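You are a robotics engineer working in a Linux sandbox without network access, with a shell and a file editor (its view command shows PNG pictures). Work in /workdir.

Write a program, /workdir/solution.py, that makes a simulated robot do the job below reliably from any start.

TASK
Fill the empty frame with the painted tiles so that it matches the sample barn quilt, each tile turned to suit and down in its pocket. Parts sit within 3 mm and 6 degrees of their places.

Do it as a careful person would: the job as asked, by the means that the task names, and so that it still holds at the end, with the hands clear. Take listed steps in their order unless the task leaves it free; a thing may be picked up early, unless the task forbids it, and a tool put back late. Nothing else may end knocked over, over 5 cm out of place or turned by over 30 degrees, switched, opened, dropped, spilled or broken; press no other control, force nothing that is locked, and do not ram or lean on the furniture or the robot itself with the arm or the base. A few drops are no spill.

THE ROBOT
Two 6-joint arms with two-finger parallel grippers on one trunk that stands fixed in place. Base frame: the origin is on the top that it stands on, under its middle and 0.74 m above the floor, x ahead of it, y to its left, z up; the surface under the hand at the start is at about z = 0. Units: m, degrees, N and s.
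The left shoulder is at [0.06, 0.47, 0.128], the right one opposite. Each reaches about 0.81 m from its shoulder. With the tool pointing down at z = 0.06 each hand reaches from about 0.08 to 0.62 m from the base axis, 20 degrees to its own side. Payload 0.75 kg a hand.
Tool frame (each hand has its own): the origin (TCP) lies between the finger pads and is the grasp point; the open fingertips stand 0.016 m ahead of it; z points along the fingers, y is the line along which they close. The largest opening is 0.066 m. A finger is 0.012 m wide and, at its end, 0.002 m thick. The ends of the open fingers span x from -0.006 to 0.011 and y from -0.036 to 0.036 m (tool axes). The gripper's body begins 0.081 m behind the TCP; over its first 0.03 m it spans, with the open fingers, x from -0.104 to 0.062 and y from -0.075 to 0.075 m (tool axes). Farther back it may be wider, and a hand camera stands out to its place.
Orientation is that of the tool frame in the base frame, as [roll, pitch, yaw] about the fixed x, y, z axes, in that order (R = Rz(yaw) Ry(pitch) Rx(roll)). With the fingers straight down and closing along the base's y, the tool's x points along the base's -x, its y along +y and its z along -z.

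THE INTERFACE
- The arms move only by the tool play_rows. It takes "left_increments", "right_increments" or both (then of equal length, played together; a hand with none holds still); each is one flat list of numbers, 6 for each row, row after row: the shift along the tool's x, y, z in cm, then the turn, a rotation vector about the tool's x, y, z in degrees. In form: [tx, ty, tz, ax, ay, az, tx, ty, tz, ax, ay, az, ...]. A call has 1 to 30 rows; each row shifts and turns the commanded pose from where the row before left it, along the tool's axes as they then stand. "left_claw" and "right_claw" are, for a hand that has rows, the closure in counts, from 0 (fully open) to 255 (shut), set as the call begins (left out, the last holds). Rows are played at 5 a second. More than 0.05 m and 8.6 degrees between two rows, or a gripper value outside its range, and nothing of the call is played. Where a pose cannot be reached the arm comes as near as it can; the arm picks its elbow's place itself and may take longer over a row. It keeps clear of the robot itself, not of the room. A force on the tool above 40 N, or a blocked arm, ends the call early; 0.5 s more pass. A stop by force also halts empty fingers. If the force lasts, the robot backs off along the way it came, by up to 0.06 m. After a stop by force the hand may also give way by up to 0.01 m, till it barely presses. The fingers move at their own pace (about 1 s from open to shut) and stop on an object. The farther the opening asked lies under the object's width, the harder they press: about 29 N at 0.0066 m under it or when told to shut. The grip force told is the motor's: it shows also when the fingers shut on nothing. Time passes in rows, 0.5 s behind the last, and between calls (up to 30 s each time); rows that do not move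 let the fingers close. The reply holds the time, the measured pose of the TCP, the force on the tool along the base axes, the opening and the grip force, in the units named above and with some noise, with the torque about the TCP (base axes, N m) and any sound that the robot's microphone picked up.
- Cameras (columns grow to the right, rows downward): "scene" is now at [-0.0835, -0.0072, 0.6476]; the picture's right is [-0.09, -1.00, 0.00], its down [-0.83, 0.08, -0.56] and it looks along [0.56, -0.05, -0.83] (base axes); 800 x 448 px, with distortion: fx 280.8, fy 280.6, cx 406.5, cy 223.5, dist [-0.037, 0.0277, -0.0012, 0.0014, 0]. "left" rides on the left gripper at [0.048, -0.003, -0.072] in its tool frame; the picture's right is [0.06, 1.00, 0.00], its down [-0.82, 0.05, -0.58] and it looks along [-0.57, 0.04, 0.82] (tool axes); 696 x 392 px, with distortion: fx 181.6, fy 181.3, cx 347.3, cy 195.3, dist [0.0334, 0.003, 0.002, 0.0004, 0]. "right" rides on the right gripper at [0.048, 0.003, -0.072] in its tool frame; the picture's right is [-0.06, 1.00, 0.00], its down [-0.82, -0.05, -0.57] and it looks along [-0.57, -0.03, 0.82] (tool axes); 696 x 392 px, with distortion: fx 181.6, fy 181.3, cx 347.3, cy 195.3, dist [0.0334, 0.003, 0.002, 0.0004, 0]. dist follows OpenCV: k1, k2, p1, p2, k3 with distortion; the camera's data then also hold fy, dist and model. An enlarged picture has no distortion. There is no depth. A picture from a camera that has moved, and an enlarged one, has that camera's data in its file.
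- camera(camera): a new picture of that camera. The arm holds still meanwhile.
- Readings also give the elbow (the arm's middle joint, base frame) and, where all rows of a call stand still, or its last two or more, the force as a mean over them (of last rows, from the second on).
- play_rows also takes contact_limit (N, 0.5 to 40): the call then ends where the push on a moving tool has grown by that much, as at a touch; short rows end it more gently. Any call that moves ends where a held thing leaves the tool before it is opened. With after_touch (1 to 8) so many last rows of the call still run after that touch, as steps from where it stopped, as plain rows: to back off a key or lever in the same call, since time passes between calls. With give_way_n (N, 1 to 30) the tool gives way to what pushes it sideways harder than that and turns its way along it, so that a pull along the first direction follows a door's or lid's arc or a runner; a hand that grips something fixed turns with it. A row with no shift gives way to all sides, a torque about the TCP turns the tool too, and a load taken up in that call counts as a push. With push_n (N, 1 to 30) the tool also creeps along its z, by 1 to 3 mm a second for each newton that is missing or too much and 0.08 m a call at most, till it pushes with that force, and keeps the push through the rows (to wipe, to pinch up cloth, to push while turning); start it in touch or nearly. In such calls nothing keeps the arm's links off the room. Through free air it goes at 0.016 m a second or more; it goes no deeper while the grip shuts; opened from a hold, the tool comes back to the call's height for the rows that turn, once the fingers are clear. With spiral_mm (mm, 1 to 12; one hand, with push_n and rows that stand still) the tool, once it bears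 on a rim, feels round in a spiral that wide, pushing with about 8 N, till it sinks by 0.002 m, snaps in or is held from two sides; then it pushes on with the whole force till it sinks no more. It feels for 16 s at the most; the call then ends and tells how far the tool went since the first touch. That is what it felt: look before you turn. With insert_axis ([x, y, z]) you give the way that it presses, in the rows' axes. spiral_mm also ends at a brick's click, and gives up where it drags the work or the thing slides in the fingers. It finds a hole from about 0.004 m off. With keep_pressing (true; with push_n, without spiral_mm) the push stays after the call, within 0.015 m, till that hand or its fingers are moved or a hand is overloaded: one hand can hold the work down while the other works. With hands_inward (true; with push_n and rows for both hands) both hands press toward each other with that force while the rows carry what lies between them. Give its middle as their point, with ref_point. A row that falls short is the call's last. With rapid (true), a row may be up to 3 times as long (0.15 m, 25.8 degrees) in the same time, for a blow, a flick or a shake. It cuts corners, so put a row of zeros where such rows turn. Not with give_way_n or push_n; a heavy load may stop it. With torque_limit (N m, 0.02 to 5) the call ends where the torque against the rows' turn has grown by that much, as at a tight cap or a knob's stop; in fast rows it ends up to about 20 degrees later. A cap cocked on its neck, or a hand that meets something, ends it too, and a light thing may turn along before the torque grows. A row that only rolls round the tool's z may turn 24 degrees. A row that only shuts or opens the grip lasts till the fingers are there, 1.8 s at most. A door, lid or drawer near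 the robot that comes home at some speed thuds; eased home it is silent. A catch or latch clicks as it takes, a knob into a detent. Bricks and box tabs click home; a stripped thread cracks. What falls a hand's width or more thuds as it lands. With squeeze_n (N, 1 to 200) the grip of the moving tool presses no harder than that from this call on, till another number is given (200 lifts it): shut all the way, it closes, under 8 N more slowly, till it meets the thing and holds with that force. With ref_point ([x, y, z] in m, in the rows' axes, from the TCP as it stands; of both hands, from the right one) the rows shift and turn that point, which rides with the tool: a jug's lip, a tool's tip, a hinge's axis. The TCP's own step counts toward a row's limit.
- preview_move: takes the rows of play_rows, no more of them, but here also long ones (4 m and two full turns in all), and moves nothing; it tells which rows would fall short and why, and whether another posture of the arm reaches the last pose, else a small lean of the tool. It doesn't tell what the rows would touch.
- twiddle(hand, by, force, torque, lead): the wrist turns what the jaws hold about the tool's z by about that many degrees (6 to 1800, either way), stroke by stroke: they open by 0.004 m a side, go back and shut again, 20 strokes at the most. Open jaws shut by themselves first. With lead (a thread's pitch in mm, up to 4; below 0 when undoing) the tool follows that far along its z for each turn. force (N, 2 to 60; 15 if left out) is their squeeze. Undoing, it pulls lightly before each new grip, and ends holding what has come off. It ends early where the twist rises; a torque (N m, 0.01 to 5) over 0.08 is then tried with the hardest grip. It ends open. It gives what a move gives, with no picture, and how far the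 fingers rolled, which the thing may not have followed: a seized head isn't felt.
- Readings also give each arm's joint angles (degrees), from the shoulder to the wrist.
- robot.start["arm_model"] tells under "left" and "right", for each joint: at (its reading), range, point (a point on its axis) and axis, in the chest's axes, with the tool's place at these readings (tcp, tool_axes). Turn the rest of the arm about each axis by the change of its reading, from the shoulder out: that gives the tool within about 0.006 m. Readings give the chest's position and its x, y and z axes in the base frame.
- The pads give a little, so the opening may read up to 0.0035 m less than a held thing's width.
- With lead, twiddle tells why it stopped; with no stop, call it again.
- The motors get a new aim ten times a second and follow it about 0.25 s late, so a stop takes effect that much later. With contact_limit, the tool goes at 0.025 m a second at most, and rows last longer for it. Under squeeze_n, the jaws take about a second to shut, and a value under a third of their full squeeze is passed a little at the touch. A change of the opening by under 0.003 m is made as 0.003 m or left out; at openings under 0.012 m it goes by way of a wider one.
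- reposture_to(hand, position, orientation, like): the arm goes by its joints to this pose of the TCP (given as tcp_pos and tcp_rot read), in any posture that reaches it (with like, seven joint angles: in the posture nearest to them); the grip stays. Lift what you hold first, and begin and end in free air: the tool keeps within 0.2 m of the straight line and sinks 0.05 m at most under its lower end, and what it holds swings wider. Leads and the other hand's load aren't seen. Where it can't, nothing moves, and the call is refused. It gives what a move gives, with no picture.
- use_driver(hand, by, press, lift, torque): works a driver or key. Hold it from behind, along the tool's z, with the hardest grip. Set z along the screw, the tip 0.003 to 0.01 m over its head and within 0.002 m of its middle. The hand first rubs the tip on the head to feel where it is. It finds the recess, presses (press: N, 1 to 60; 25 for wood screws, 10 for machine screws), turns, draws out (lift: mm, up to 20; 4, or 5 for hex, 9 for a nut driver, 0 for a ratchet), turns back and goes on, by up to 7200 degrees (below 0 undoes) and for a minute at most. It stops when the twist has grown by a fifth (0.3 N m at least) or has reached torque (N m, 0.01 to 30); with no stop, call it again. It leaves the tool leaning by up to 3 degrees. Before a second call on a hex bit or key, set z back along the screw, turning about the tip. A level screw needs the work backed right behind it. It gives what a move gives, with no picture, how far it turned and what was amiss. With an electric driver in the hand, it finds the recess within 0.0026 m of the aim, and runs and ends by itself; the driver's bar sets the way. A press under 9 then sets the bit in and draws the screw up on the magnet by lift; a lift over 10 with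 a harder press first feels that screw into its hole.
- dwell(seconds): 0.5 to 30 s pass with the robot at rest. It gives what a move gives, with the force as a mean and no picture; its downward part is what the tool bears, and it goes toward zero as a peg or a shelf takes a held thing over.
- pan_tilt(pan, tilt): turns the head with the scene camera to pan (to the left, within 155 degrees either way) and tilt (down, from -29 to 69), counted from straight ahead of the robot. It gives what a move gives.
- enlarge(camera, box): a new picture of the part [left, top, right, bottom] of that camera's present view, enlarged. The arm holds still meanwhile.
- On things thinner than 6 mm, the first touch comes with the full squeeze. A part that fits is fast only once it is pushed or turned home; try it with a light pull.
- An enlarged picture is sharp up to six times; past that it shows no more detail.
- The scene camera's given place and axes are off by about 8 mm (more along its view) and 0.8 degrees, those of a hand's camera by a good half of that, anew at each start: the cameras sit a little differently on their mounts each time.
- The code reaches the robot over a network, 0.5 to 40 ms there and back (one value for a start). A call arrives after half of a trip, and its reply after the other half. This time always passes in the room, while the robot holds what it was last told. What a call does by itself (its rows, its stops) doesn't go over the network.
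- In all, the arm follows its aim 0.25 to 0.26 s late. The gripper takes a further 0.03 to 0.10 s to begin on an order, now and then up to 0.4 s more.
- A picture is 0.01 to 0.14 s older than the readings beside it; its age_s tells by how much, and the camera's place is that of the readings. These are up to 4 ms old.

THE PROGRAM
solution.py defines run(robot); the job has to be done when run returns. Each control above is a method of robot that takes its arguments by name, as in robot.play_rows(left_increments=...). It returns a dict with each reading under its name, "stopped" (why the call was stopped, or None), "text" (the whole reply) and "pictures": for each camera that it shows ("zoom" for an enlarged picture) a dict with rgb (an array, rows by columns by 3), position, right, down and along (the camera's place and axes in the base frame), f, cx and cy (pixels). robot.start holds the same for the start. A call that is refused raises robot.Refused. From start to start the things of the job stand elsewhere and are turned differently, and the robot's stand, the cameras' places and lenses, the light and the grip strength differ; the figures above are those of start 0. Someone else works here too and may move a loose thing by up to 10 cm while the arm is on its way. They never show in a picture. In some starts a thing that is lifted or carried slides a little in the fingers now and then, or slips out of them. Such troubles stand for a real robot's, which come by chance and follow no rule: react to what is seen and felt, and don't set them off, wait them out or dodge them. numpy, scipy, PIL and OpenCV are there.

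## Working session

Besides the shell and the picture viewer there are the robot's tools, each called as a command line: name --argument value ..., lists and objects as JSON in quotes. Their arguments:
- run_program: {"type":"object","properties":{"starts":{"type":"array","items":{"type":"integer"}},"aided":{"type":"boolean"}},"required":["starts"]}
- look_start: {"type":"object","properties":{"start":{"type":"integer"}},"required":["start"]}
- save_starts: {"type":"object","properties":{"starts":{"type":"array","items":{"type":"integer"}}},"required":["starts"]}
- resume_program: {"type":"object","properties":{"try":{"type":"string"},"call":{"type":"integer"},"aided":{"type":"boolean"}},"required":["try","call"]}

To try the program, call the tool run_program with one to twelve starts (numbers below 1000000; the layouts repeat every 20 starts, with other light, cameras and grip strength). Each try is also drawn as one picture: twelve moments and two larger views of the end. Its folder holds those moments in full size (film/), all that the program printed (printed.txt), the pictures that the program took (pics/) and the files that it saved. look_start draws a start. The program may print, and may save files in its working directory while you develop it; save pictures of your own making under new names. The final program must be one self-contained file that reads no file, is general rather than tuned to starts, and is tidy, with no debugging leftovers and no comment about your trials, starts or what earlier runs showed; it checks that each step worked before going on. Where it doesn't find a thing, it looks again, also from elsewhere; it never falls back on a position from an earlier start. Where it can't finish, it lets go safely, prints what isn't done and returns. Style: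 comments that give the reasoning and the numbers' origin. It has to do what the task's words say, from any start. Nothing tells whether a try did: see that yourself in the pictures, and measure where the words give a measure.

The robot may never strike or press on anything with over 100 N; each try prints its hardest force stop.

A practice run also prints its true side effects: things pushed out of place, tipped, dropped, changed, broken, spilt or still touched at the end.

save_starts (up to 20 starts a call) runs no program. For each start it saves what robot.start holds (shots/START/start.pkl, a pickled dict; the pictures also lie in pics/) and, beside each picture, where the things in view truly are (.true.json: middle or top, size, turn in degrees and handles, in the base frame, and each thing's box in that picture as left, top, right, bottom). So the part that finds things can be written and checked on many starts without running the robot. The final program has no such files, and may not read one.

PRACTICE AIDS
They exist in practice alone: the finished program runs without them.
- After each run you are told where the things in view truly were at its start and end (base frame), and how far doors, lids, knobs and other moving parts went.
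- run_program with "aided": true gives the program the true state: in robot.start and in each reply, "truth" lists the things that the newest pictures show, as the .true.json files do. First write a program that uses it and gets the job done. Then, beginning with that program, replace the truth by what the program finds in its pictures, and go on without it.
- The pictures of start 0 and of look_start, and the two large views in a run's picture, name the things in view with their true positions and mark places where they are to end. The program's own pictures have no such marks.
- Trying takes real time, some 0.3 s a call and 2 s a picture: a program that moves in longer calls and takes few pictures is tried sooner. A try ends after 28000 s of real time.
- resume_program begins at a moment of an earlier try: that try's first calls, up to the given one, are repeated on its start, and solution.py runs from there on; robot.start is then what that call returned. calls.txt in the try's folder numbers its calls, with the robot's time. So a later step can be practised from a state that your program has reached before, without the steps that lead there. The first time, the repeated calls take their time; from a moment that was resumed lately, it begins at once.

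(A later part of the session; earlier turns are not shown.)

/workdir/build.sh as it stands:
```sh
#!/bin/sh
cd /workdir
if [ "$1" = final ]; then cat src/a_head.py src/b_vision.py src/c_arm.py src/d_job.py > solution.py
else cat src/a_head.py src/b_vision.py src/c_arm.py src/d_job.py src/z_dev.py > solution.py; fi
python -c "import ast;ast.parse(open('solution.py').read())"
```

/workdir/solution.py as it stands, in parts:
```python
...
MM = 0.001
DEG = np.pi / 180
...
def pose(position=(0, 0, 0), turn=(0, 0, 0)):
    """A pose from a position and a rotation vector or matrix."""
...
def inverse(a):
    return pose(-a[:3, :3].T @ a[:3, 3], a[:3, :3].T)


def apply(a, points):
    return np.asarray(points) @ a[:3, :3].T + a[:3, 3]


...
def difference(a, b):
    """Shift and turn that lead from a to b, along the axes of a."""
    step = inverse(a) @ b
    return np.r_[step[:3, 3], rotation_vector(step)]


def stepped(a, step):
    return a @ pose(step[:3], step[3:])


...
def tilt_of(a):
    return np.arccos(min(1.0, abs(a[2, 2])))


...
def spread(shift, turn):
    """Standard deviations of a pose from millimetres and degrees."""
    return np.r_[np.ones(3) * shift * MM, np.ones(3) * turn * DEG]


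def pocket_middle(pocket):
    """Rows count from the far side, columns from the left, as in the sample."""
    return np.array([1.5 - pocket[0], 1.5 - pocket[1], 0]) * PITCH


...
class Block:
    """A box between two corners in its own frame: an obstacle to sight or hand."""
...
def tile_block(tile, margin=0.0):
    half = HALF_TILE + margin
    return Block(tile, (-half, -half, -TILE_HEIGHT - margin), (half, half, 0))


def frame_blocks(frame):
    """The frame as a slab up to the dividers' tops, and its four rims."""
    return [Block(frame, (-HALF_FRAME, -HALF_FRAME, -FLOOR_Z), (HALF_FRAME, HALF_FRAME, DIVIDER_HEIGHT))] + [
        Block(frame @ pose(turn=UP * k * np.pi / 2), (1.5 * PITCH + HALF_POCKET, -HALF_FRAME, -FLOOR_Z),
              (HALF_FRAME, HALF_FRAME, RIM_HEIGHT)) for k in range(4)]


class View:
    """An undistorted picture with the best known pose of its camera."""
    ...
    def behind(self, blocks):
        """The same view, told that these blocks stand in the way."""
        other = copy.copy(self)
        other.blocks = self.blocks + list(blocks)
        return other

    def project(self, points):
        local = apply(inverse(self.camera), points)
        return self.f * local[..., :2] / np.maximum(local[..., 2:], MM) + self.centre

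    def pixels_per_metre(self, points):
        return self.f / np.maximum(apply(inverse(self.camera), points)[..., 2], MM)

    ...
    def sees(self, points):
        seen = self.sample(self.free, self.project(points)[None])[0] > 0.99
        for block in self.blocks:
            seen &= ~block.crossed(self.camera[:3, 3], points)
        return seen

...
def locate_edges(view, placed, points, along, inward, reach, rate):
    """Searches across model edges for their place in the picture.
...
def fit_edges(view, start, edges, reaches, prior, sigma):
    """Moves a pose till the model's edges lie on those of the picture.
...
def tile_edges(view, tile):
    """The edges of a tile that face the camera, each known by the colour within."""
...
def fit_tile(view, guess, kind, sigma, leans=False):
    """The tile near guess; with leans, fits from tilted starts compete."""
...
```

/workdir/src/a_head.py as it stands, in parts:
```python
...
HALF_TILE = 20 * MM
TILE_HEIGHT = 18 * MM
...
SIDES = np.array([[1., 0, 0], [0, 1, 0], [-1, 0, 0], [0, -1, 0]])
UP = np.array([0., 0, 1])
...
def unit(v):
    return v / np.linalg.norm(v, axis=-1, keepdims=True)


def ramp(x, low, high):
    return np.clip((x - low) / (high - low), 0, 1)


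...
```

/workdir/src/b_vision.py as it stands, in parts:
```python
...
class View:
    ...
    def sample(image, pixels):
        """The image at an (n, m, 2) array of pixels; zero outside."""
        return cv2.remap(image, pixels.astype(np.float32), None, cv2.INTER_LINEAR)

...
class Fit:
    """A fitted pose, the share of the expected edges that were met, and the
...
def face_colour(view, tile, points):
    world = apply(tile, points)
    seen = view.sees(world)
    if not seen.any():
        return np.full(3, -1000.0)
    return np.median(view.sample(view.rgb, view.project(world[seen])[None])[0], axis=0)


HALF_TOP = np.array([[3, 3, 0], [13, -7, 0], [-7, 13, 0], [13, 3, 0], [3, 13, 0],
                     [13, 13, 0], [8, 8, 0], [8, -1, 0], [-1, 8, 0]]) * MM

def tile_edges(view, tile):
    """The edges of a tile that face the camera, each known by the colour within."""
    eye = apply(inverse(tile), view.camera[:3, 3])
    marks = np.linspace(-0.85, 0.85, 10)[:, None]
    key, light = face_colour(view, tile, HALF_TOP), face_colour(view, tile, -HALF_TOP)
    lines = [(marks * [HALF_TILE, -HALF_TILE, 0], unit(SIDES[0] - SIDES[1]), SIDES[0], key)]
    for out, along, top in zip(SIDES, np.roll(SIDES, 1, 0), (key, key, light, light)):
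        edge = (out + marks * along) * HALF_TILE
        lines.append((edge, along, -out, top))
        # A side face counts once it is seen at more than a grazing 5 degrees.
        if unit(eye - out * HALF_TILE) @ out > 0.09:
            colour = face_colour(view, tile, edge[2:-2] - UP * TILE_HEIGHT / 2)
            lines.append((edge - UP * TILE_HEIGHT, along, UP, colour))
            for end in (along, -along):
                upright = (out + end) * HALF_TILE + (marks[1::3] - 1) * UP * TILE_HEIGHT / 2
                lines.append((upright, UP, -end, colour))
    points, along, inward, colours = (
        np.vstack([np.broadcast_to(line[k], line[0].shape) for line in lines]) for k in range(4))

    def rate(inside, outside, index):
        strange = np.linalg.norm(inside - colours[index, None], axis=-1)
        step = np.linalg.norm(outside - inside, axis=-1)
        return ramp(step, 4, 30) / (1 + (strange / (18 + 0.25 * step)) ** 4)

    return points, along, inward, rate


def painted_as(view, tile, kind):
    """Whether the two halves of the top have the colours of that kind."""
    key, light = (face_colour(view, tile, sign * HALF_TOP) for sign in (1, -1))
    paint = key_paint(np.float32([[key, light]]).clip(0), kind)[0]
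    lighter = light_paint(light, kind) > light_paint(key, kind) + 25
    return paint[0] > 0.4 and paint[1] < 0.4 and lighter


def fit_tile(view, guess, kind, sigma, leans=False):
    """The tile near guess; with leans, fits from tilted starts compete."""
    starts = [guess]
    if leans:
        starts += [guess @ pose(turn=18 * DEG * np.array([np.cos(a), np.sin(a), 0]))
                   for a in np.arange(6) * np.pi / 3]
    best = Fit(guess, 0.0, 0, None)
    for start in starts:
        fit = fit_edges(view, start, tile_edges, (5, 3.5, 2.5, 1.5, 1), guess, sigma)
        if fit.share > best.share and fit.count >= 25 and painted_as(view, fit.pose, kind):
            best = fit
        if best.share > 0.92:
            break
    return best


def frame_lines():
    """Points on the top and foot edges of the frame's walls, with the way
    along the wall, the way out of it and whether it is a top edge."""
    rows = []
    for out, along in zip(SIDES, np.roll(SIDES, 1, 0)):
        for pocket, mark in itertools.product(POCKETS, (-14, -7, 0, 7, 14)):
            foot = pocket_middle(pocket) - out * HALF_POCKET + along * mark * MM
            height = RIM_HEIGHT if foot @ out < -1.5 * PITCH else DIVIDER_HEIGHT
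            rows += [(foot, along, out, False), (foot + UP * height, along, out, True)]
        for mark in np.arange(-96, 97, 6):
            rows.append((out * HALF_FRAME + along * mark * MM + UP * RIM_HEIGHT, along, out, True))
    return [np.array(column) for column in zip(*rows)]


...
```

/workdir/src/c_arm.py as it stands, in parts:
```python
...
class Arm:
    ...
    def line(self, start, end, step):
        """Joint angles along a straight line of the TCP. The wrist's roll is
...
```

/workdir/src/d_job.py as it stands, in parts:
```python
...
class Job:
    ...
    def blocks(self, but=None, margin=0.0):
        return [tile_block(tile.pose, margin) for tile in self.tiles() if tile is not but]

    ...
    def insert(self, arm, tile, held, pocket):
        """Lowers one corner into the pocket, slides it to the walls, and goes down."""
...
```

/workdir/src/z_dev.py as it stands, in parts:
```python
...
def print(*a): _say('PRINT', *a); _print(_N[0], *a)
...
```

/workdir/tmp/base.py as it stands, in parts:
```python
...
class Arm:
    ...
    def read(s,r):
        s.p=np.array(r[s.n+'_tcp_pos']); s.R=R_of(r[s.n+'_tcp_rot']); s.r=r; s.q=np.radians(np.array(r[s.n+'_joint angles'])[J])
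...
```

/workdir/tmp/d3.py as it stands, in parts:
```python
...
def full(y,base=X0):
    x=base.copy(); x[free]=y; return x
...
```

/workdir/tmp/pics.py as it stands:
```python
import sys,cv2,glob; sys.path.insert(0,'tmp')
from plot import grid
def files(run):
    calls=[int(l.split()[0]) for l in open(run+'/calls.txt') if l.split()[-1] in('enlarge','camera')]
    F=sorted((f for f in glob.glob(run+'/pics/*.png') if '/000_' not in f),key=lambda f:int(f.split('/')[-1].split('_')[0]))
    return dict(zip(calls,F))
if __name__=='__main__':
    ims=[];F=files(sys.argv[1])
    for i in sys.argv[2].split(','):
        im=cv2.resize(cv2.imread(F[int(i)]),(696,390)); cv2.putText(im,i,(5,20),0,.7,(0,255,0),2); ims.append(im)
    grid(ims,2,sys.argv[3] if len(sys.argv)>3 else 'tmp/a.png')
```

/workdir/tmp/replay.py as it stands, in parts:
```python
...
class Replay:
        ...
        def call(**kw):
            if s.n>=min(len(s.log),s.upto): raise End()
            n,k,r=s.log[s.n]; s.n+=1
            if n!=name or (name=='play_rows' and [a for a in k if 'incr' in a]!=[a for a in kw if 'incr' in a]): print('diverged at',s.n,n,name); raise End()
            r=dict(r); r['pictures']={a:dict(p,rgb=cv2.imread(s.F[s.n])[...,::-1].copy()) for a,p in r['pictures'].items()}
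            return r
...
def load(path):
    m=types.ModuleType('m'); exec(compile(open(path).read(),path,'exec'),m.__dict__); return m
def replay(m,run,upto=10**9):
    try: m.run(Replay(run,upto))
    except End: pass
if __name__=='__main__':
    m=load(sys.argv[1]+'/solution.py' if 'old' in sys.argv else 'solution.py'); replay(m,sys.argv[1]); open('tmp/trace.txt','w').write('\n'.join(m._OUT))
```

```bash
cd /workdir && cat > tmp/s1.py <<'E'
import sys; sys.path.insert(0,'tmp')
from replay import *
np.set_printoptions(precision=2,suppress=True,linewidth=220)
for run in ['runs/009_start%d'%k for k in (0,3,10,16)]:
    m=load(run+'/solution.py'); MM=.001; DEG=m.DEG
    old=m.Job.check_seated
    def cs(s,arm,tile,pocket):
        keep={}
        look=arm.look
        def l(*a): keep['v']=look(*a); return keep['v']
        arm.look=l
        try: old(s,arm,tile,pocket)
        finally:
            del arm.look
            v=keep['v']; f=m.fit_edges(v.behind(s.blocks(margin=.0015)+[m.tile_block(tile.pose,.0015)]),s.frame,m.frame_edges,(3,2,1,.7),s.frame,m.spread(5,2))
            for p in [pocket]+[q for q in s.seated if q!=pocket]:
                seat=f.pose@m.inverse(s.frame)@s.seat(p); t=s.seated.get(p,tile)
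                g=m.fit_tile(v.behind(s.blocks(t)+m.frame_blocks(f.pose)),seat,t.kind,m.spread(5,8),leans=True)
                d=m.inverse(f.pose)@g.pose; off=(d[:3,3]-m.pocket_middle(p))/MM; low=np.array([1 if p[0]==0 else -1,1 if p[1]==0 else -1])
                cam=(m.apply(m.inverse(f.pose),v.camera[:3,3])-m.pocket_middle(p))/MM
                print(run[5:],m._N[0],arm.side[0],p,'frame',round(f.share,2),f.count,m._d(m.difference(s.frame,f.pose)),'tile',round(g.share,2),g.count,'off',off,'low',low,'tilt %.1f'%(m.tilt_of(d)/DEG),'cam',cam.round())
    m.Job.check_seated=cs; m._print=lambda *a:None
    replay(m,run)
E
python tmp/s1.py
```

```text
009_start0 74 r (0, 1) frame 0.86 112 [-0.3 -0.8  0.1  0.1 -0.1  0. ] tile 0.96 50 off [-0.04 -0.04 16.21] low [ 1 -1] tilt 0.3 cam [  8. -53. 133.]
009_start0 90 r (0, 2) frame 0.89 132 [ 0.  -0.2 -0.2  0.2 -0.2  0.2] tile 0.89 47 off [ 0.35  0.26 16.41] low [ 1 -1] tilt 0.2 cam [  3.  40. 134.]
009_start0 90 r (0, 1) frame 0.89 132 [ 0.  -0.2 -0.2  0.2 -0.2  0.2] tile 1.0 43 off [ 0.02 -0.22 16.  ] low [ 1 -1] tilt 0.9 cam [  3.  -4. 134.]
009_start0 143 l (0, 0) frame 0.89 97 [ 0.  -0.1  0.4 -0.2 -0.1 -0.1] tile 0.91 51 off [ 0.42  1.91 18.75] low [1 1] tilt 8.5 cam [  9. -36. 130.]
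009_start0 143 l (0, 1) frame 0.89 97 [ 0.  -0.1  0.4 -0.2 -0.1 -0.1] tile 0.83 34 off [-0.15 -0.6  16.45] low [ 1 -1] tilt 1.4 cam [  9.   8. 130.]
009_start0 143 l (0, 2) frame 0.89 97 [ 0.  -0.1  0.4 -0.2 -0.1 -0.1] tile 0.0 0 off [ 0.  0. 18.] low [ 1 -1] tilt 0.0 cam [  9.  52. 130.]
009_start3 54 r (0, 0) frame 0.89 103 [ 0.7  0.3 -0.2  0.1 -0.1  0. ] tile 0.96 52 off [ 0.25  0.48 16.35] low [1 1] tilt 0.1 cam [  5. -49. 129.]
009_start3 71 r (0, 1) frame 0.9 104 [ 0.5  0.3 -0.1  0.1 -0.1 -0. ] tile 0.88 46 off [ 0.52  0.21 16.05] low [ 1 -1] tilt 0.4 cam [  1. -49. 121.]
009_start3 71 r (0, 0) frame 0.9 104 [ 0.5  0.3 -0.1  0.1 -0.1 -0. ] tile 0.93 50 off [ 0.33  0.61 16.56] low [1 1] tilt 0.1 cam [  1. -93. 121.]
009_start3 89 r (0, 1) frame 0.91 107 [ 0.4 -0.4 -0.1  0.1 -0.1 -0.1] tile 0.88 46 off [ 0.65  0.87 16.14] low [ 1 -1] tilt 0.3 cam [  2. -47. 123.]
009_start3 89 r (0, 0) frame 0.91 107 [ 0.4 -0.4 -0.1  0.1 -0.1 -0.1] tile 0.93 50 off [ 0.33  0.59 16.49] low [1 1] tilt 0.2 cam [  2. -91. 123.]
009_start3 111 r (0, 1) frame 0.9 103 [ 0.1 -0.6  0.1  0.1 -0.  -0. ] tile 0.92 48 off [ 0.33  0.11 16.02] low [ 1 -1] tilt 0.6 cam [  0. -50. 120.]
009_start3 111 r (0, 0) frame 0.9 103 [ 0.1 -0.6  0.1  0.1 -0.  -0. ] tile 0.93 50 off [ 0.33  0.37 16.5 ] low [1 1] tilt 0.2 cam [  0. -94. 120.]
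009_start3 131 r (0, 1) frame 0.88 101 [ 0.2 -0.8  0.1  0.1 -0.  -0.1] tile 0.9 47 off [ 0.62  0.37 16.07] low [ 1 -1] tilt 0.5 cam [  3. -50. 120.]
009_start3 131 r (0, 0) frame 0.88 101 [ 0.2 -0.8  0.1  0.1 -0.  -0.1] tile 0.91 49 off [ 0.31  0.23 16.6 ] low [1 1] tilt 0.1 cam [  3. -94. 120.]
009_start10 50 l (0, 0) frame 0.92 134 [ 0.1 -0.2 -0.   0.1  0.2  0.1] tile 0.76 41 off [-0.01 -0.41 16.1 ] low [1 1] tilt 2.9 cam [-45.   3. 133.]
009_start10 67 l (0, 0) frame 0.93 127 [ 0.2 -0.3  0.  -0.   0.1  0. ] tile 0.74 40 off [-0.68  0.69 16.59] low [1 1] tilt 8.3 cam [-44.   1. 131.]
009_start10 92 r (0, 3) frame 0.9 124 [ 0.2 -0.3 -0.   0.1 -0.2 -0. ] tile 0.91 49 off [ 0.16 -0.17 16.35] low [ 1 -1] tilt 0.4 cam [  8.  40. 129.]
009_start10 109 l (1, 0) frame 0.8 102 [-0.1  0.8 -0.6  0.1  0.  -0.2] tile 0.96 50 off [ 0.05 -0.07 16.4 ] low [-1  1] tilt 0.4 cam [-10.  56. 132.]
009_start10 109 l (0, 3) frame 0.8 102 [-0.1  0.8 -0.6  0.1  0.  -0.2] tile 0.0 0 off [-0.  0. 18.] low [ 1 -1] tilt 0.0 cam [-54. 188. 132.]
009_start16 53 l (0, 0) frame 0.87 125 [ 0.1  0.6 -0.1 -0.  -0.1  0.2] tile 0.78 42 off [-0.37  0.01 16.85] low [1 1] tilt 1.1 cam [-47.   3. 134.]
009_start16 81 r (0, 1) frame 0.87 99 [ 0.1 -0.4 -0.1  0.1 -0.  -0. ] tile 0.88 46 off [ 0.42  0.1  16.2 ] low [ 1 -1] tilt 0.4 cam [  4. -44. 115.]
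009_start16 81 r (0, 0) frame 0.87 99 [ 0.1 -0.4 -0.1  0.1 -0.  -0. ] tile 0.92 49 off [-0.4   0.53 16.34] low [1 1] tilt 0.4 cam [  4. -88. 115.]
009_start16 101 r (0, 1) frame 0.93 100 [-0.7 -0.7 -0.2  0.1 -0.  -0. ] tile 0.83 43 off [ 0.5   0.55 16.15] low [ 1 -1] tilt 0.4 cam [  1. -62. 103.]
009_start16 101 r (0, 0) frame 0.93 100 [-0.7 -0.7 -0.2  0.1 -0.  -0. ] tile 0.93 50 off [-0.21  0.47 16.71] low [1 1] tilt 0.4 cam [   1. -106.  103.]
009_start16 123 r (0, 1) frame 0.89 100 [ 0.7 -0.2  0.7  0.1 -0.1 -0. ] tile 0.91 48 off [-0.13  0.07 16.28] low [ 1 -1] tilt 0.4 cam [  4. -46. 117.]
009_start16 123 r (0, 0) frame 0.89 100 [ 0.7 -0.2  0.7  0.1 -0.1 -0. ] tile 0.94 49 off [-0.46  0.72 16.26] low [1 1] tilt 0.4 cam [  4. -90. 117.]
009_start16 139 r (0, 2) frame 0.9 95 [ 0.5  0.1  0.2  0.2 -0.1  0. ] tile 0.87 47 off [ 0.05  0.18 16.64] low [ 1 -1] tilt 0.7 cam [  5.  36. 117.]
009_start16 139 r (0, 0) frame 0.9 95 [ 0.5  0.1  0.2  0.2 -0.1  0. ] tile 0.0 0 off [-0. -0. 18.] low [1 1] tilt 0.0 cam [  5. -52. 117.]
009_start16 139 r (0, 1) frame 0.9 95 [ 0.5  0.1  0.2  0.2 -0.1  0. ] tile 0.97 34 off [-0.53 -0.04 17.41] low [ 1 -1] tilt 5.6 cam [  5.  -8. 117.]
009_start16 162 r (0, 3) frame 0.89 83 [ 0.2  0.5  0.4  0.  -0.1  0. ] tile 0.88 49 off [ 0.21 -1.91 19.08] low [ 1 -1] tilt 8.6 cam [  8.  41. 120.]
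009_start16 162 r (0, 0) frame 0.89 83 [ 0.2  0.5  0.4  0.  -0.1  0. ] tile 0.0 0 off [-0. -0. 18.] low [1 1] tilt 0.0 cam [  8. -91. 120.]
009_start16 162 r (0, 1) frame 0.89 83 [ 0.2  0.5  0.4  0.  -0.1  0. ] tile 0.0 0 off [-0. -0. 18.] low [ 1 -1] tilt 0.0 cam [  8. -47. 120.]
009_start16 162 r (0, 2) frame 0.89 83 [ 0.2  0.5  0.4  0.  -0.1  0. ] tile 0.97 34 off [ 0.17  0.28 16.38] low [ 1 -1] tilt 1.6 cam [  8.  -3. 120.]
```

```bash
cd /workdir && cat > tmp/d4.py <<'E'
import sys; sys.path.insert(0,'tmp')
from dyn import *
np.set_printoptions(precision=2,suppress=True,linewidth=220)
sets=pickle.load(open('tmp/sets.pkl','rb'))
def prior(lev,p):
    return (p[0:6]*lev)*DEG,(p[6:12]+p[12:18]*abs(lev))*DEG
P0=np.r_[0,2.5,1.3,0,0,0, .15,0,.42,.1,.2,.18, 0,1.6,0,0,0,0]
def test(p,sm,sh,q,nf,nr,verbose=False):
    out=[]
    for r,side,sim,D in sets:
        x=np.zeros(12); C=np.diag(np.r_[sm,sh]*DEG)**2; E=[]
        for d in D:
            J=d['J'][-1]; mid,half=prior(J[2],p); mid=mid+x[:6]; half=half+x[6:]
            qq=d['q0'].copy(); s=np.zeros(6); run=np.zeros(6)
            for A,Jk in zip(d['A'][1:],d['J'][1:]):
                mk,hk=prior(Jk[2],p); e=A-mk-x[:6]-qq; st=e-np.clip(e,-hk-x[6:],hk+x[6:]); qq+=st; run=np.where(run*st<0,0,run)+st
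            err=d['q']-qq; n=len(d['A'])-1
            if 1<n<7: E.append(J@err)
            moved=(abs(run)>.1*DEG)&(np.sign(run)*(d['q']-d['q0'])>.05*DEG) if n<7 else abs(run)>.3*DEG
            Ji=np.linalg.inv(J)[:,3:]
            R=np.diag(nf*DEG+100*~moved)**2+Ji@Ji.T*(nr*DEG)**2
            H=np.hstack([np.eye(6),np.diag(np.sign(run))])
            C=C+np.diag(np.r_[sm,sh*.3]*DEG*q)**2*(1 if n>6 else .1)
            K=C@H.T@np.linalg.inv(H@C@H.T+R); x=x+K@(-err*moved); C=C-K@H@C
        E=np.array(E); out.append(np.r_[np.sqrt((E[:,:2]**2).mean())/MM,np.sqrt((E[:,2]**2).mean())/MM,abs(E[:,:2]).max()/MM,np.sqrt((E[:,5]**2).mean())/DEG])
        if verbose: print(r,side,out[-1],x/DEG)
    return np.mean(out,0)
sm=np.array([.06,.2,.15,.06,.1,.06]); sh=np.array([.04,.15,.1,.05,.06,.05]); nf=np.array([.05,.12,.1,.07,.07,.1])
print('fixed',test(P0,sm*1e-3,sh*1e-3,0,nf,.2,True))
for q in (0,.2,.5,1):
  for nr in (0,.1,.3):
    print(q,nr,test(P0,sm,sh,q,nf,nr))
test(P0,sm,sh,.3,nf,.2,True)
E
python tmp/d4.py; python tmp/pics.py runs/009_start10 113,115,67,74
```

```text
0 left [0.69 1.46 1.56 0.15] [-0. -0. -0.  0. -0. -0. -0.  0. -0. -0. -0. -0.]
0 right [0.53 1.45 1.64 0.18] [-0.  0. -0. -0. -0. -0.  0.  0.  0. -0. -0.  0.]
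3 left [1.06 1.83 3.14 0.17] [-0. -0.  0. -0.  0. -0.  0. -0.  0.  0. -0. -0.]
3 right [0.98 1.71 2.32 0.16] [ 0.  0. -0.  0. -0.  0. -0.  0.  0. -0.  0. -0.]
10 left [0.89 1.15 2.6  0.18] [ 0.  0. -0.  0. -0.  0. -0.  0. -0.  0.  0.  0.]
10 right [0.68 1.45 1.98 0.17] [-0. -0. -0. -0. -0. -0. -0. -0. -0. -0.  0. -0.]
16 left [0.81 1.09 3.23 0.15] [ 0.  0. -0. -0. -0.  0. -0.  0. -0.  0.  0.  0.]
16 right [0.68 1.61 2.2  0.14] [-0. -0. -0. -0. -0.  0. -0.  0. -0.  0.  0.  0.]
fixed [0.79 1.47 2.33 0.16]
0 0 [0.68 1.48 1.99 0.17]
0 0.1 [0.68 1.42 2.01 0.16]
0 0.3 [0.7  1.42 2.02 0.16]
0.2 0 [0.63 1.35 1.75 0.17]
0.2 0.1 [0.62 1.32 1.63 0.16]
0.2 0.3 [0.64 1.34 1.71 0.16]
0.5 0 [0.64 1.4  1.71 0.17]
0.5 0.1 [0.61 1.31 1.63 0.16]
0.5 0.3 [0.62 1.31 1.67 0.16]
1 0 [0.67 1.54 1.9  0.18]
1 0.1 [0.64 1.35 1.71 0.17]
1 0.3 [0.64 1.31 1.72 0.16]
0 left [0.57 1.08 1.28 0.15] [ 0.04  0.13 -0.3   0.08  0.14  0.02 -0.05 -0.01 -0.   -0.05 -0.04 -0.02]
0 right [0.5  1.36 1.35 0.16] [-0.    0.11 -0.22  0.05  0.17 -0.1   0.01 -0.04  0.01 -0.02 -0.01 -0.  ]
3 left [0.73 1.79 1.74 0.19] [-0.25 -0.05 -0.11 -0.2   0.02 -0.2   0.01 -0.07  0.01 -0.08  0.01  0.  ]
3 right [0.7  1.4  1.63 0.17] [ 0.17 -0.11  0.33 -0.04 -0.27  0.1  -0.06  0.05  0.05 -0.02  0.01 -0.06]
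10 left [0.63 1.07 1.65 0.16] [ 0.13  0.17 -0.02  0.15 -0.18  0.16 -0.07  0.01 -0.04 -0.01 -0.04  0.03]
10 right [0.6  1.18 1.71 0.16] [-0.08 -0.11 -0.37  0.02  0.36 -0.08 -0.05 -0.08  0.01 -0.01 -0.01 -0.03]
16 left [0.58 1.12 2.33 0.15] [ 0.03  0.12 -0.24 -0.15  0.06  0.12 -0.05 -0.01 -0.07  0.01 -0.03  0.01]
16 right [0.65 1.47 1.47 0.16] [-0.04  0.22 -0.22 -0.11  0.02  0.02 -0.01 -0.01 -0.05  0.02 -0.03  0.03]
```

View /workdir/tmp/a.png

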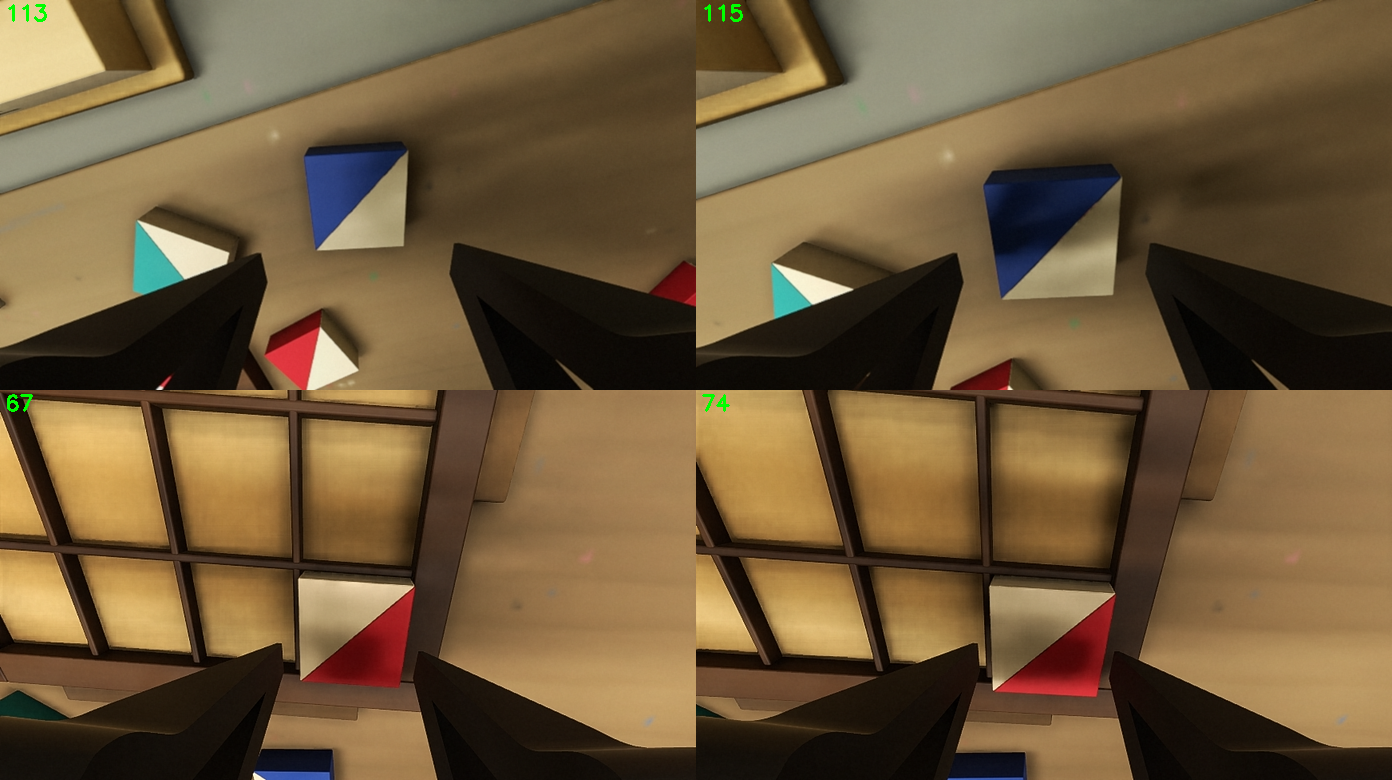

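```bash
cd /workdir && cat > tmp/dump.py <<'E'
"""dump.py RUN...: saves the arguments of every hand-camera fit_tile call."""
import sys; sys.path.insert(0,'tmp')
from replay import *
import os
os.makedirs('tmp/set',exist_ok=True)
for run in sys.argv[1:]:
    m=load(run+'/solution.py'); old=m.fit_tile; out={}
    def ft(view,guess,kind,sigma,leans=False):
        r=old(view,guess,kind,sigma,leans)
        n=m._N[0]
        if view.camera[2,3]<.4 and (n not in out or r.share>out[n]['share']):
            out[n]=dict(run=run,n=n,rgb=view.rgb.round().astype(np.uint8),free=view.free.astype(np.uint8),camera=view.camera,f=view.f,centre=view.centre,blocks=[(b.into,b.low,b.high) for b in view.blocks],guess=guess,kind=kind,sigma=sigma,leans=leans,share=r.share,pose=r.pose,who=sys._getframe(1).f_code.co_name)
        return r
    m.fit_tile=ft; m._print=lambda *a:None
    replay(m,run); pickle.dump(list(out.values()),open('tmp/set/%s.pkl'%run[5:],'wb')); print(run,len(out))
E
(python tmp/dump.py runs/009_start0 runs/009_start3 & python tmp/dump.py runs/009_start10 runs/009_start16; wait)
cat > tmp/t1.py <<'E'
import sys,glob; sys.path.insert(0,'tmp')
from replay import *
from plot import grid
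m=load('solution.py'); MM=.001; DEG=m.DEG
np.set_printoptions(precision=1,suppress=True,linewidth=220)
def cases(pat='*'):
    for f in sorted(glob.glob('tmp/set/%s.pkl'%pat)):
        for c in pickle.load(open(f,'rb')):
            v=m.View.__new__(m.View); v.rgb=c['rgb'].astype(np.float32); v.free=c['free'].astype(np.float32); v.camera=c['camera']; v.f=c['f']; v.centre=c['centre']
            v.blocks=[m.Block(m.inverse(a),l,h) for a,l,h in c['blocks']]; yield c,v
def draw(v,tile,label,met=None):
    im=v.rgb.astype(np.uint8)[...,::-1].copy(); p,al,inw,rate=m.tile_edges(v,tile)
    idx,pix,nrm,_=m.locate_edges(v,tile,p,al,inw,1*MM,rate); P=v.project(m.apply(tile,p)); seen=v.sees(m.apply(tile,p))
    c=v.project(tile[:3,3]); h=int(36*MM*v.pixels_per_metre(tile[:3,3])); k=230/(2*h)
    M=np.array([[k,0,115-k*c[0]],[0,k,115-k*c[1]]]); im=cv2.warpAffine(im,M,(230,230))
    for i,q in enumerate(P):
        if seen[i]: cv2.circle(im,tuple((M@np.r_[q,1]).round().astype(int).tolist()),1,(0,255,0) if i in idx else (0,0,255),-1)
    cv2.putText(im,label,(2,12),0,.42,(255,255,255),1); return im
if __name__=='__main__':
    rng=np.random.default_rng(0); R=[]; ims=[]
    for c,v in cases(*sys.argv[1:2]):
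        f=m.fit_tile(v,c['guess'],c['kind'],c['sigma'],c['leans']); d=m.difference(c['pose'],f.pose)
        wob=[]
        for k in range(3):
            g=m.stepped(f.pose,rng.normal(0,1,6)*np.minimum(c['sigma'],m.spread(1.5,2.5))); h=m.fit_tile(v,g,c['kind'],c['sigma'],False); wob.append(np.abs(m.difference(f.pose,h.pose))/m.spread(1,1) if h.share>.5 else np.full(6,9))
        wob=np.max(wob,0); R.append((c['share'],f.share,wob[:3].max(),wob[3:].max()))
        if f.share<.75 or wob[:3].max()>1 or wob[3:].max()>3: ims.append((f.share,draw(v,f.pose,'%s %d %.2f>%.2f w%.1f %.1f'%(c['run'][14:],c['n'],c['share'],f.share,wob[:3].max(),wob[3:].max()))))
    R=np.array(R); print(len(R),'old',np.percentile(R[:,0],[2,10,25,50])*100,'new',np.percentile(R[:,1],[2,10,25,50])*100,'wobble',np.percentile(R[:,2],[50,75,90,98]),np.percentile(R[:,3],[50,75,90,98]),len(ims))
    ims=[i for s,i in sorted(ims,key=lambda x:x[0])][:24]; cv2.imwrite('tmp/a.png',np.vstack([np.hstack((ims+[ims[0]*0]*6)[k:k+6]) for k in range(0,len(ims),6)]))
E
./build.sh; python tmp/t1.py
```

```text
runs/009_start0 27
runs/009_start3 25
runs/009_start10 24
runs/009_start16 34
110 old [ 7.6 66.6 73.1 85.7] new [43.4 65.8 73.2 85.7] wobble [0.  0.1 0.4 9. ] [0.2 0.7 2.3 9. ] 35
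```

View /workdir/tmp/a.png

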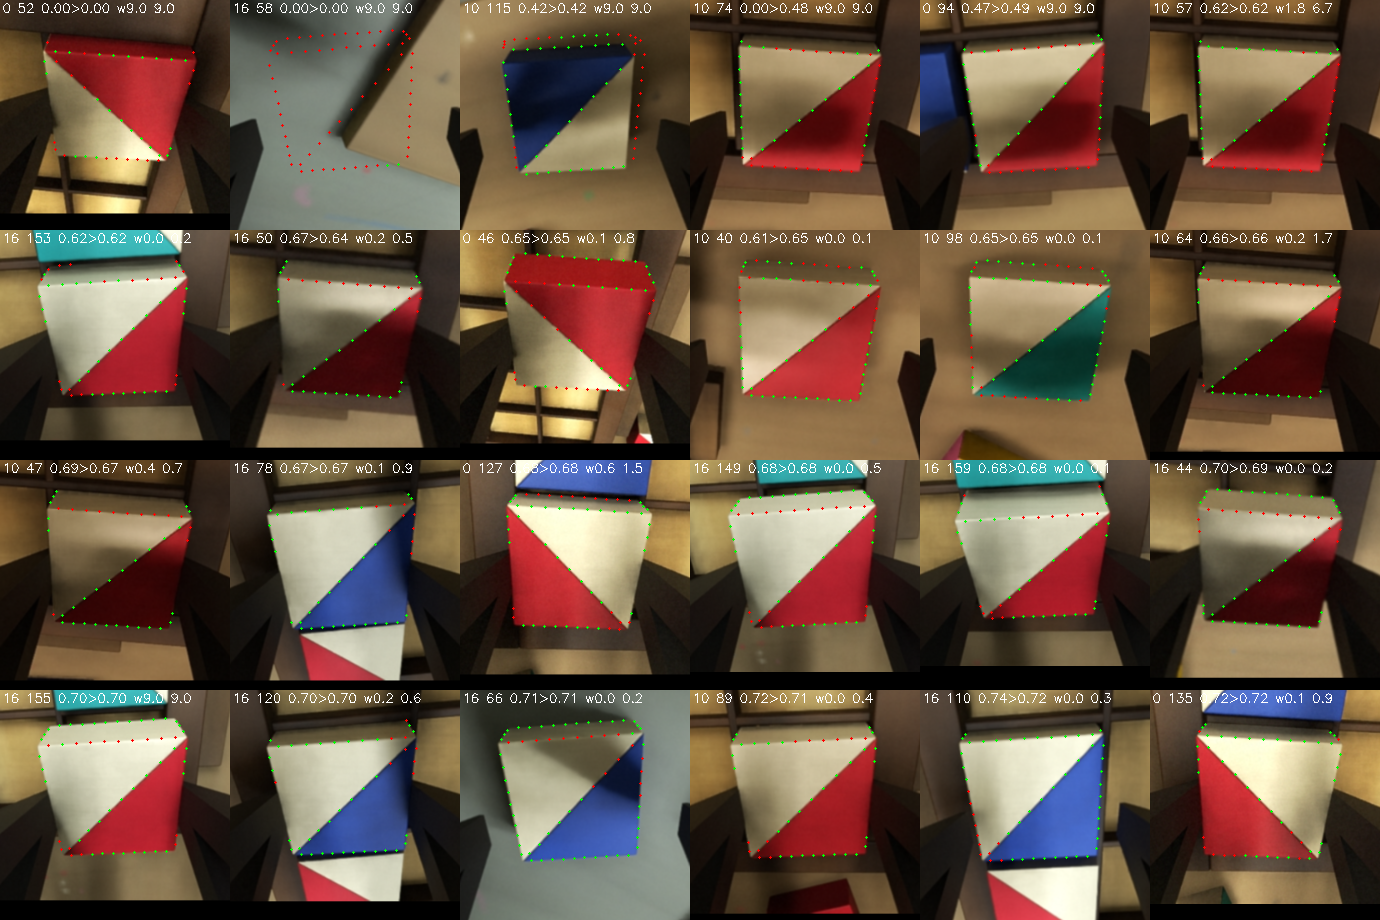

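```bash
cd /workdir && python - <<'E'
s=open('src/b_vision.py').read()
a=s.index('def tile_edges'); b=s.index('def painted_as')
s=s[:a]+'''def tile_edges(view, tile):
    """The edges of a tile that face the camera, each known by the colour within."""
    eye = apply(inverse(tile), view.camera[:3, 3])
    marks = np.linspace(-0.85, 0.85, 10)[:, None]
    key, light = [(face_colour(view, tile, half), half.mean(0)) for half in (HALF_TOP, -HALF_TOP)]
    lines = [(marks * [HALF_TILE, -HALF_TILE, 0], unit(SIDES[0] - SIDES[1]), SIDES[0], *key)]
    for out, along, top in zip(SIDES, np.roll(SIDES, 1, 0), (key, key, light, light)):
        edge = (out + marks * along) * HALF_TILE
        lines.append((edge, along, -out, *top))
        # A side face counts once it is seen at more than a grazing 5 degrees.
        if unit(eye - out * HALF_TILE) @ out > 0.09:
            waist = edge - UP * TILE_HEIGHT / 2
            side = face_colour(view, tile, waist[2:-2]), waist.mean(0)
            lines.append((edge - UP * TILE_HEIGHT, along, UP, *side))
            for end in (along, -along):
                upright = (out + end) * HALF_TILE + (marks[1::3] - 1) * UP * TILE_HEIGHT / 2
                lines.append((upright, UP, -end, *side))
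    points, along, inward, colours, middles = (
        np.vstack([np.broadcast_to(line[k], line[0].shape) for line in lines]) for k in range(5))
    # The hand's shadow often lies across a face, so the colour close to the
    # edge counts as well as the face's own, and each may be a little lighter or darker.
    close = apply(tile, 0.7 * points + 0.3 * middles)
    nearby = np.where(view.sees(close)[:, None], view.sample(view.rgb, view.project(close)[None])[0], colours)
    nearby = np.where(unlike(nearby, colours, 3)[:, None] < 25, nearby, colours)

    def rate(inside, outside, index):
        strange = np.minimum(*[unlike(inside, known[index, None], 1.2) for known in (colours, nearby)])
        step = np.linalg.norm(outside - inside, axis=-1)
        return ramp(step, 4, 30) / (1 + (strange / (15 + 0.25 * step)) ** 4)

    return points, along, inward, rate


'''+s[b:]
s=s.replace('''HALF_TOP = np''','''def unlike(colours, known, shade):
    """Distance of colours from a known one whose brightness may be off by the factor shade."""
    gain = np.clip((colours * known).sum(-1) / ((known ** 2).sum(-1) + 1), 1 / shade, shade)
    return np.linalg.norm(colours - gain[..., None] * known, axis=-1)


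HALF_TOP = np''')
open('src/b_vision.py','w').write(s)
E
./build.sh; python tmp/t1.py
```

```text
110 old [ 7.6 66.6 73.1 85.7] new [83.1 90.5 93.1 96.3] wobble [0.  0.  0.1 2.1] [ 0.2  0.5  0.8 13.1] 6
```

View /workdir/tmp/a.png

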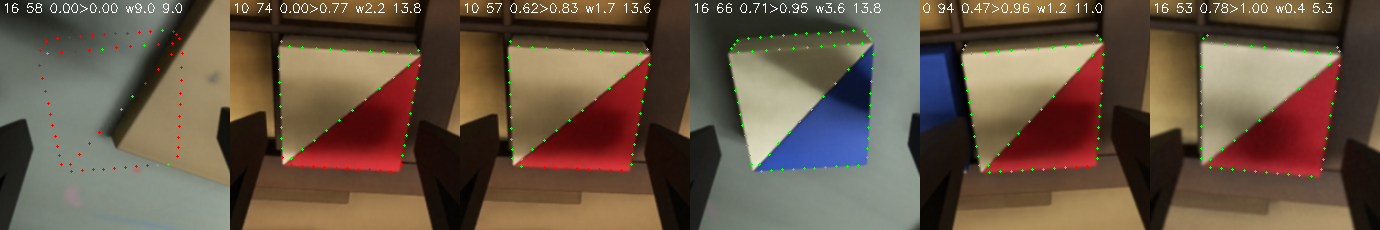

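```bash
cd /workdir && python - <<'E'
s=open('src/b_vision.py').read()
a=s.index('def fit_tile'); b=s.index('def frame_lines')
s=s[:a]+'''def fit_tile(view, guess, kind, sigma):
    """The tile near guess. Unless the first fit is all but perfect, fits from
    tilted and shifted starts compete with it."""
    ways = [np.array([np.cos(a), np.sin(a), 0]) for a in np.arange(6) * np.pi / 3]
    steps = [np.zeros(6)] + [np.r_[way * 2.5 * MM, 0, 0, 0] for way in ways[::2]] + [
        np.r_[0, 0, 0, way * 18 * DEG] for way in ways]
    best = Fit(guess, 0.0, 0, None)
    for step in steps:
        start = stepped(guess, np.clip(step, -1.5 * sigma, 1.5 * sigma))
        fit = fit_edges(view, start, tile_edges, (5, 3.5, 2.5, 1.5, 1), guess, sigma)
        if fit.share > best.share and fit.count >= 22 and painted_as(view, fit.pose, kind):
            best = fit
        if best.share > 0.95:
            break
    return best


'''+s[b:]
open('src/b_vision.py','w').write(s)
E
sed -i "s/,c\['leans'\])/)/; s/c\['sigma'\],False)/c['sigma'])/; s/f.share<.75/f.share<.9/; s/max()>1 or/max()>.6 or/; s/max()>3: ims/max()>2: ims/" tmp/t1.py; ./build.sh; time python tmp/t1.py
```

```text
110 old [ 7.6 66.6 73.1 85.7] new [83.4 90.5 93.6 96.4] wobble [0.  0.  0.1 0.2] [0.1 0.4 0.6 1.2] 9
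real	0m30.197s
user	0m30.281s
sys	0m0.076s
```

View /workdir/tmp/a.png

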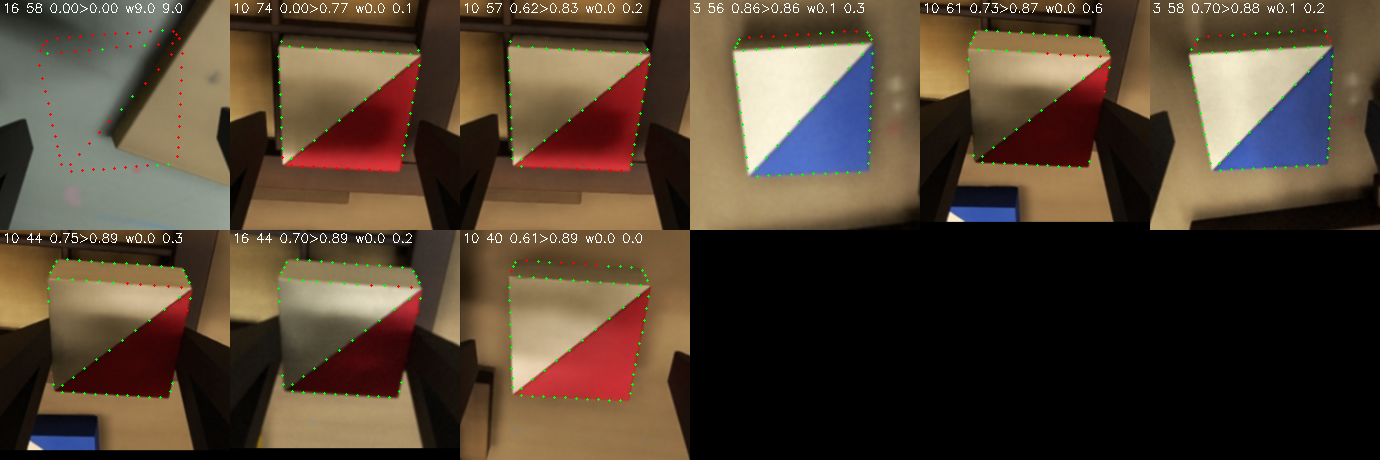

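```bash
cd /workdir && python - <<'E'
s=open('src/b_vision.py').read()
a=s.index("    # The hand's shadow often"); b=s.index("        step = np.linalg.norm(outside - inside")
s=s[:a]+'''    # The hand's shadow often lies across a face, so its shades close to the edge
    # count as well as its middle one, and each may be a little lighter or darker.
    shades = [colours]
    for part in (0.1, 0.3):
        close = apply(tile, points + part * (middles - points))
        shade = view.sample(view.rgb, view.project(close)[None])[0]
        shades.append(np.where((unlike(shade, colours, 3) < 15 + 30 * part)[:, None], shade, colours))

    def rate(inside, outside, index):
        strange = np.min([unlike(inside, shade[index, None], 1.2) for shade in shades], axis=0)
'''+s[b:]
open('src/b_vision.py','w').write(s)
E
./build.sh; time python tmp/t1.py; cat tmp/v1.py | head -40
```

```text
110 old [ 7.6 66.6 73.1 85.7] new [83.1 90.9 96.  98.3] wobble [0.  0.  0.1 0.2] [0.2 0.4 0.6 1.2] 10
import sys,pickle,json,glob,time; sys.path.insert(0,'tmp')
exec(open('src/a_head.py').read()); exec(open('src/b_vision.py').read())
np.set_printoptions(precision=2,suppress=True,linewidth=200)
def truth(n):
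    T={}
    return json.load(open(glob.glob(f'shots/{n}/pics/*scene.true.json')[0]))['things']
for n in (0,3,7,9,10,13,16,17):
    S,L=pickle.load(open(f'runs/007_start{n}/log.pkl','rb'))
    P=[list(r['pictures'].values())[0] for r in L if r['pictures']]
    cam=camera_pose(P[3]); v=View(P[3],cam)
    t=time.time()
    g=spot_frame(v,pose((0.31,0,FLOOR_Z)),(0.08,0.13),np.arange(-21,22,3)*DEG)
    f=fit_edges(v,g,frame_edges,(5,3,2,1,1),g,spread(20,3))
    flat=pose(np.r_[f.pose[:2,3],FLOOR_Z],UP*yaw_of(f.pose)); cam=flat@inverse(f.pose)@cam
    print(n,'frame',f.pose[:3,3]*1000,rotation_vector(f.pose)/DEG,round(f.share,2),f.count,'t',round(time.time()-t,2))
    t=time.time()
    s=read_sample(View(P[4],cam)); print('  sample',s and ' '.join(k[0]+str(int(y/DEG/90+.5)) for k,y in s[0].values()),s and s[1][:3,3]*1000,s and s[1][:3,2],round(time.time()-t,2))
    t=time.time(); found=[]
    for p,y in ((P[1],.26),(P[2],-.26)):
        v=View(p,cam)
        for kind in KEY_COLOURS:
            for g in spot_tiles(v,kind,(0.35,y,0.027),(0.22,0.28)):
                f=fit_tile(v,g,kind,np.r_[[.01,.01,.003],[15*DEG]*3],True)
                found.append((kind,g,f))
    out=[]
    for th in truth(n):
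        c=[f for k,g,f in found if th['name'].startswith(k) and np.linalg.norm(f.pose[:2,3]-th['centre'][:2])<.03]
        if not c: out.append('MISS '+str(th)); continue
        f=max(c,key=lambda f:f.share); e=(apply(f.pose,[0,0,-.009])-th['centre'])*1000
        out.append('%s %.2f %s y%.0f t%.0f/%d'%(th['name'][0],f.share,e.round().astype(int),wrapped(yaw_of(f.pose)-th['yaw']*DEG)/DEG,tilt_of(f.pose)/DEG,th['tilt']))
    print('  ',len(found),round(time.time()-t,1),' | '.join(out))
real	0m22.518s
user	0m22.582s
sys	0m0.114s
```

View /workdir/tmp/a.png

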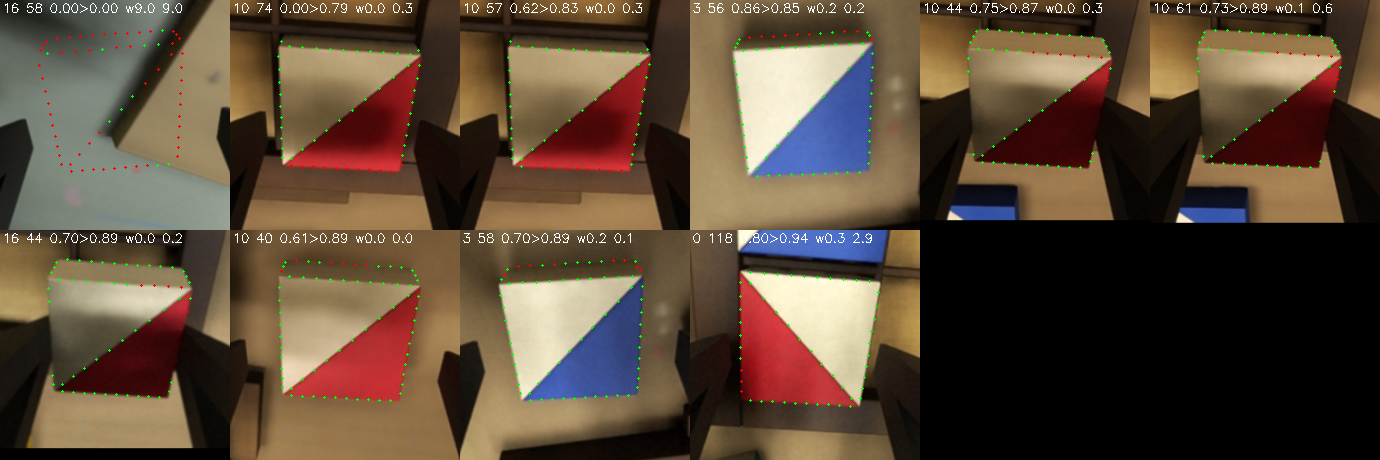

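```bash
cd /workdir && cat > tmp/t2.py <<'E'
import sys; sys.path.insert(0,'tmp')
from t1 import *
for c,v in cases(sys.argv[1]):
    if c['n']==int(sys.argv[2]):
        f=m.fit_tile(v,c['guess'],c['kind'],c['sigma']); print(f.share,m.tilt_of(f.pose)/DEG,f.pose[:3,3]/MM,c['guess'][:3,3]/MM)
        p,al,inw,rate=m.tile_edges(v,f.pose); idx,pix,nrm,_=m.locate_edges(v,f.pose,p,al,inw,3*MM,rate); P=v.project(m.apply(f.pose,p))
        ce=v.project(f.pose[:3,3]); k=5; M=np.array([[k,0,450-k*ce[0]],[0,k,450-k*ce[1]]]); im=cv2.warpAffine(v.rgb.astype(np.uint8)[...,::-1].copy(),M,(900,900))
        for q in P: cv2.circle(im,tuple((M@np.r_[q,1]).round().astype(int).tolist()),2,(255,255,0),-1)
        for q in pix: cv2.circle(im,tuple((M@np.r_[q,1]).round().astype(int).tolist()),4,(0,255,0),1)
        cv2.imwrite('tmp/a.png',im); print(v.rgb[int(ce[1])+20:int(ce[1])+62:2,int(ce[0])+10].astype(int).tolist())
E
python tmp/t2.py 009_start10 74
```

```text
0.7884615384615384 0.336703770150737 [379.6  75.1  30.8] [379.2  74.8  30.9]
[[76, 7, 7], [78, 7, 7], [82, 8, 8], [91, 10, 11], [102, 15, 16], [115, 19, 21], [128, 24, 25], [142, 28, 30], [160, 35, 37], [174, 41, 42], [187, 44, 47], [196, 48, 51], [205, 52, 55], [208, 53, 57], [172, 56, 53], [96, 53, 40], [85, 60, 44], [89, 63, 45], [93, 65, 46], [96, 67, 47], [98, 68, 47]]
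```

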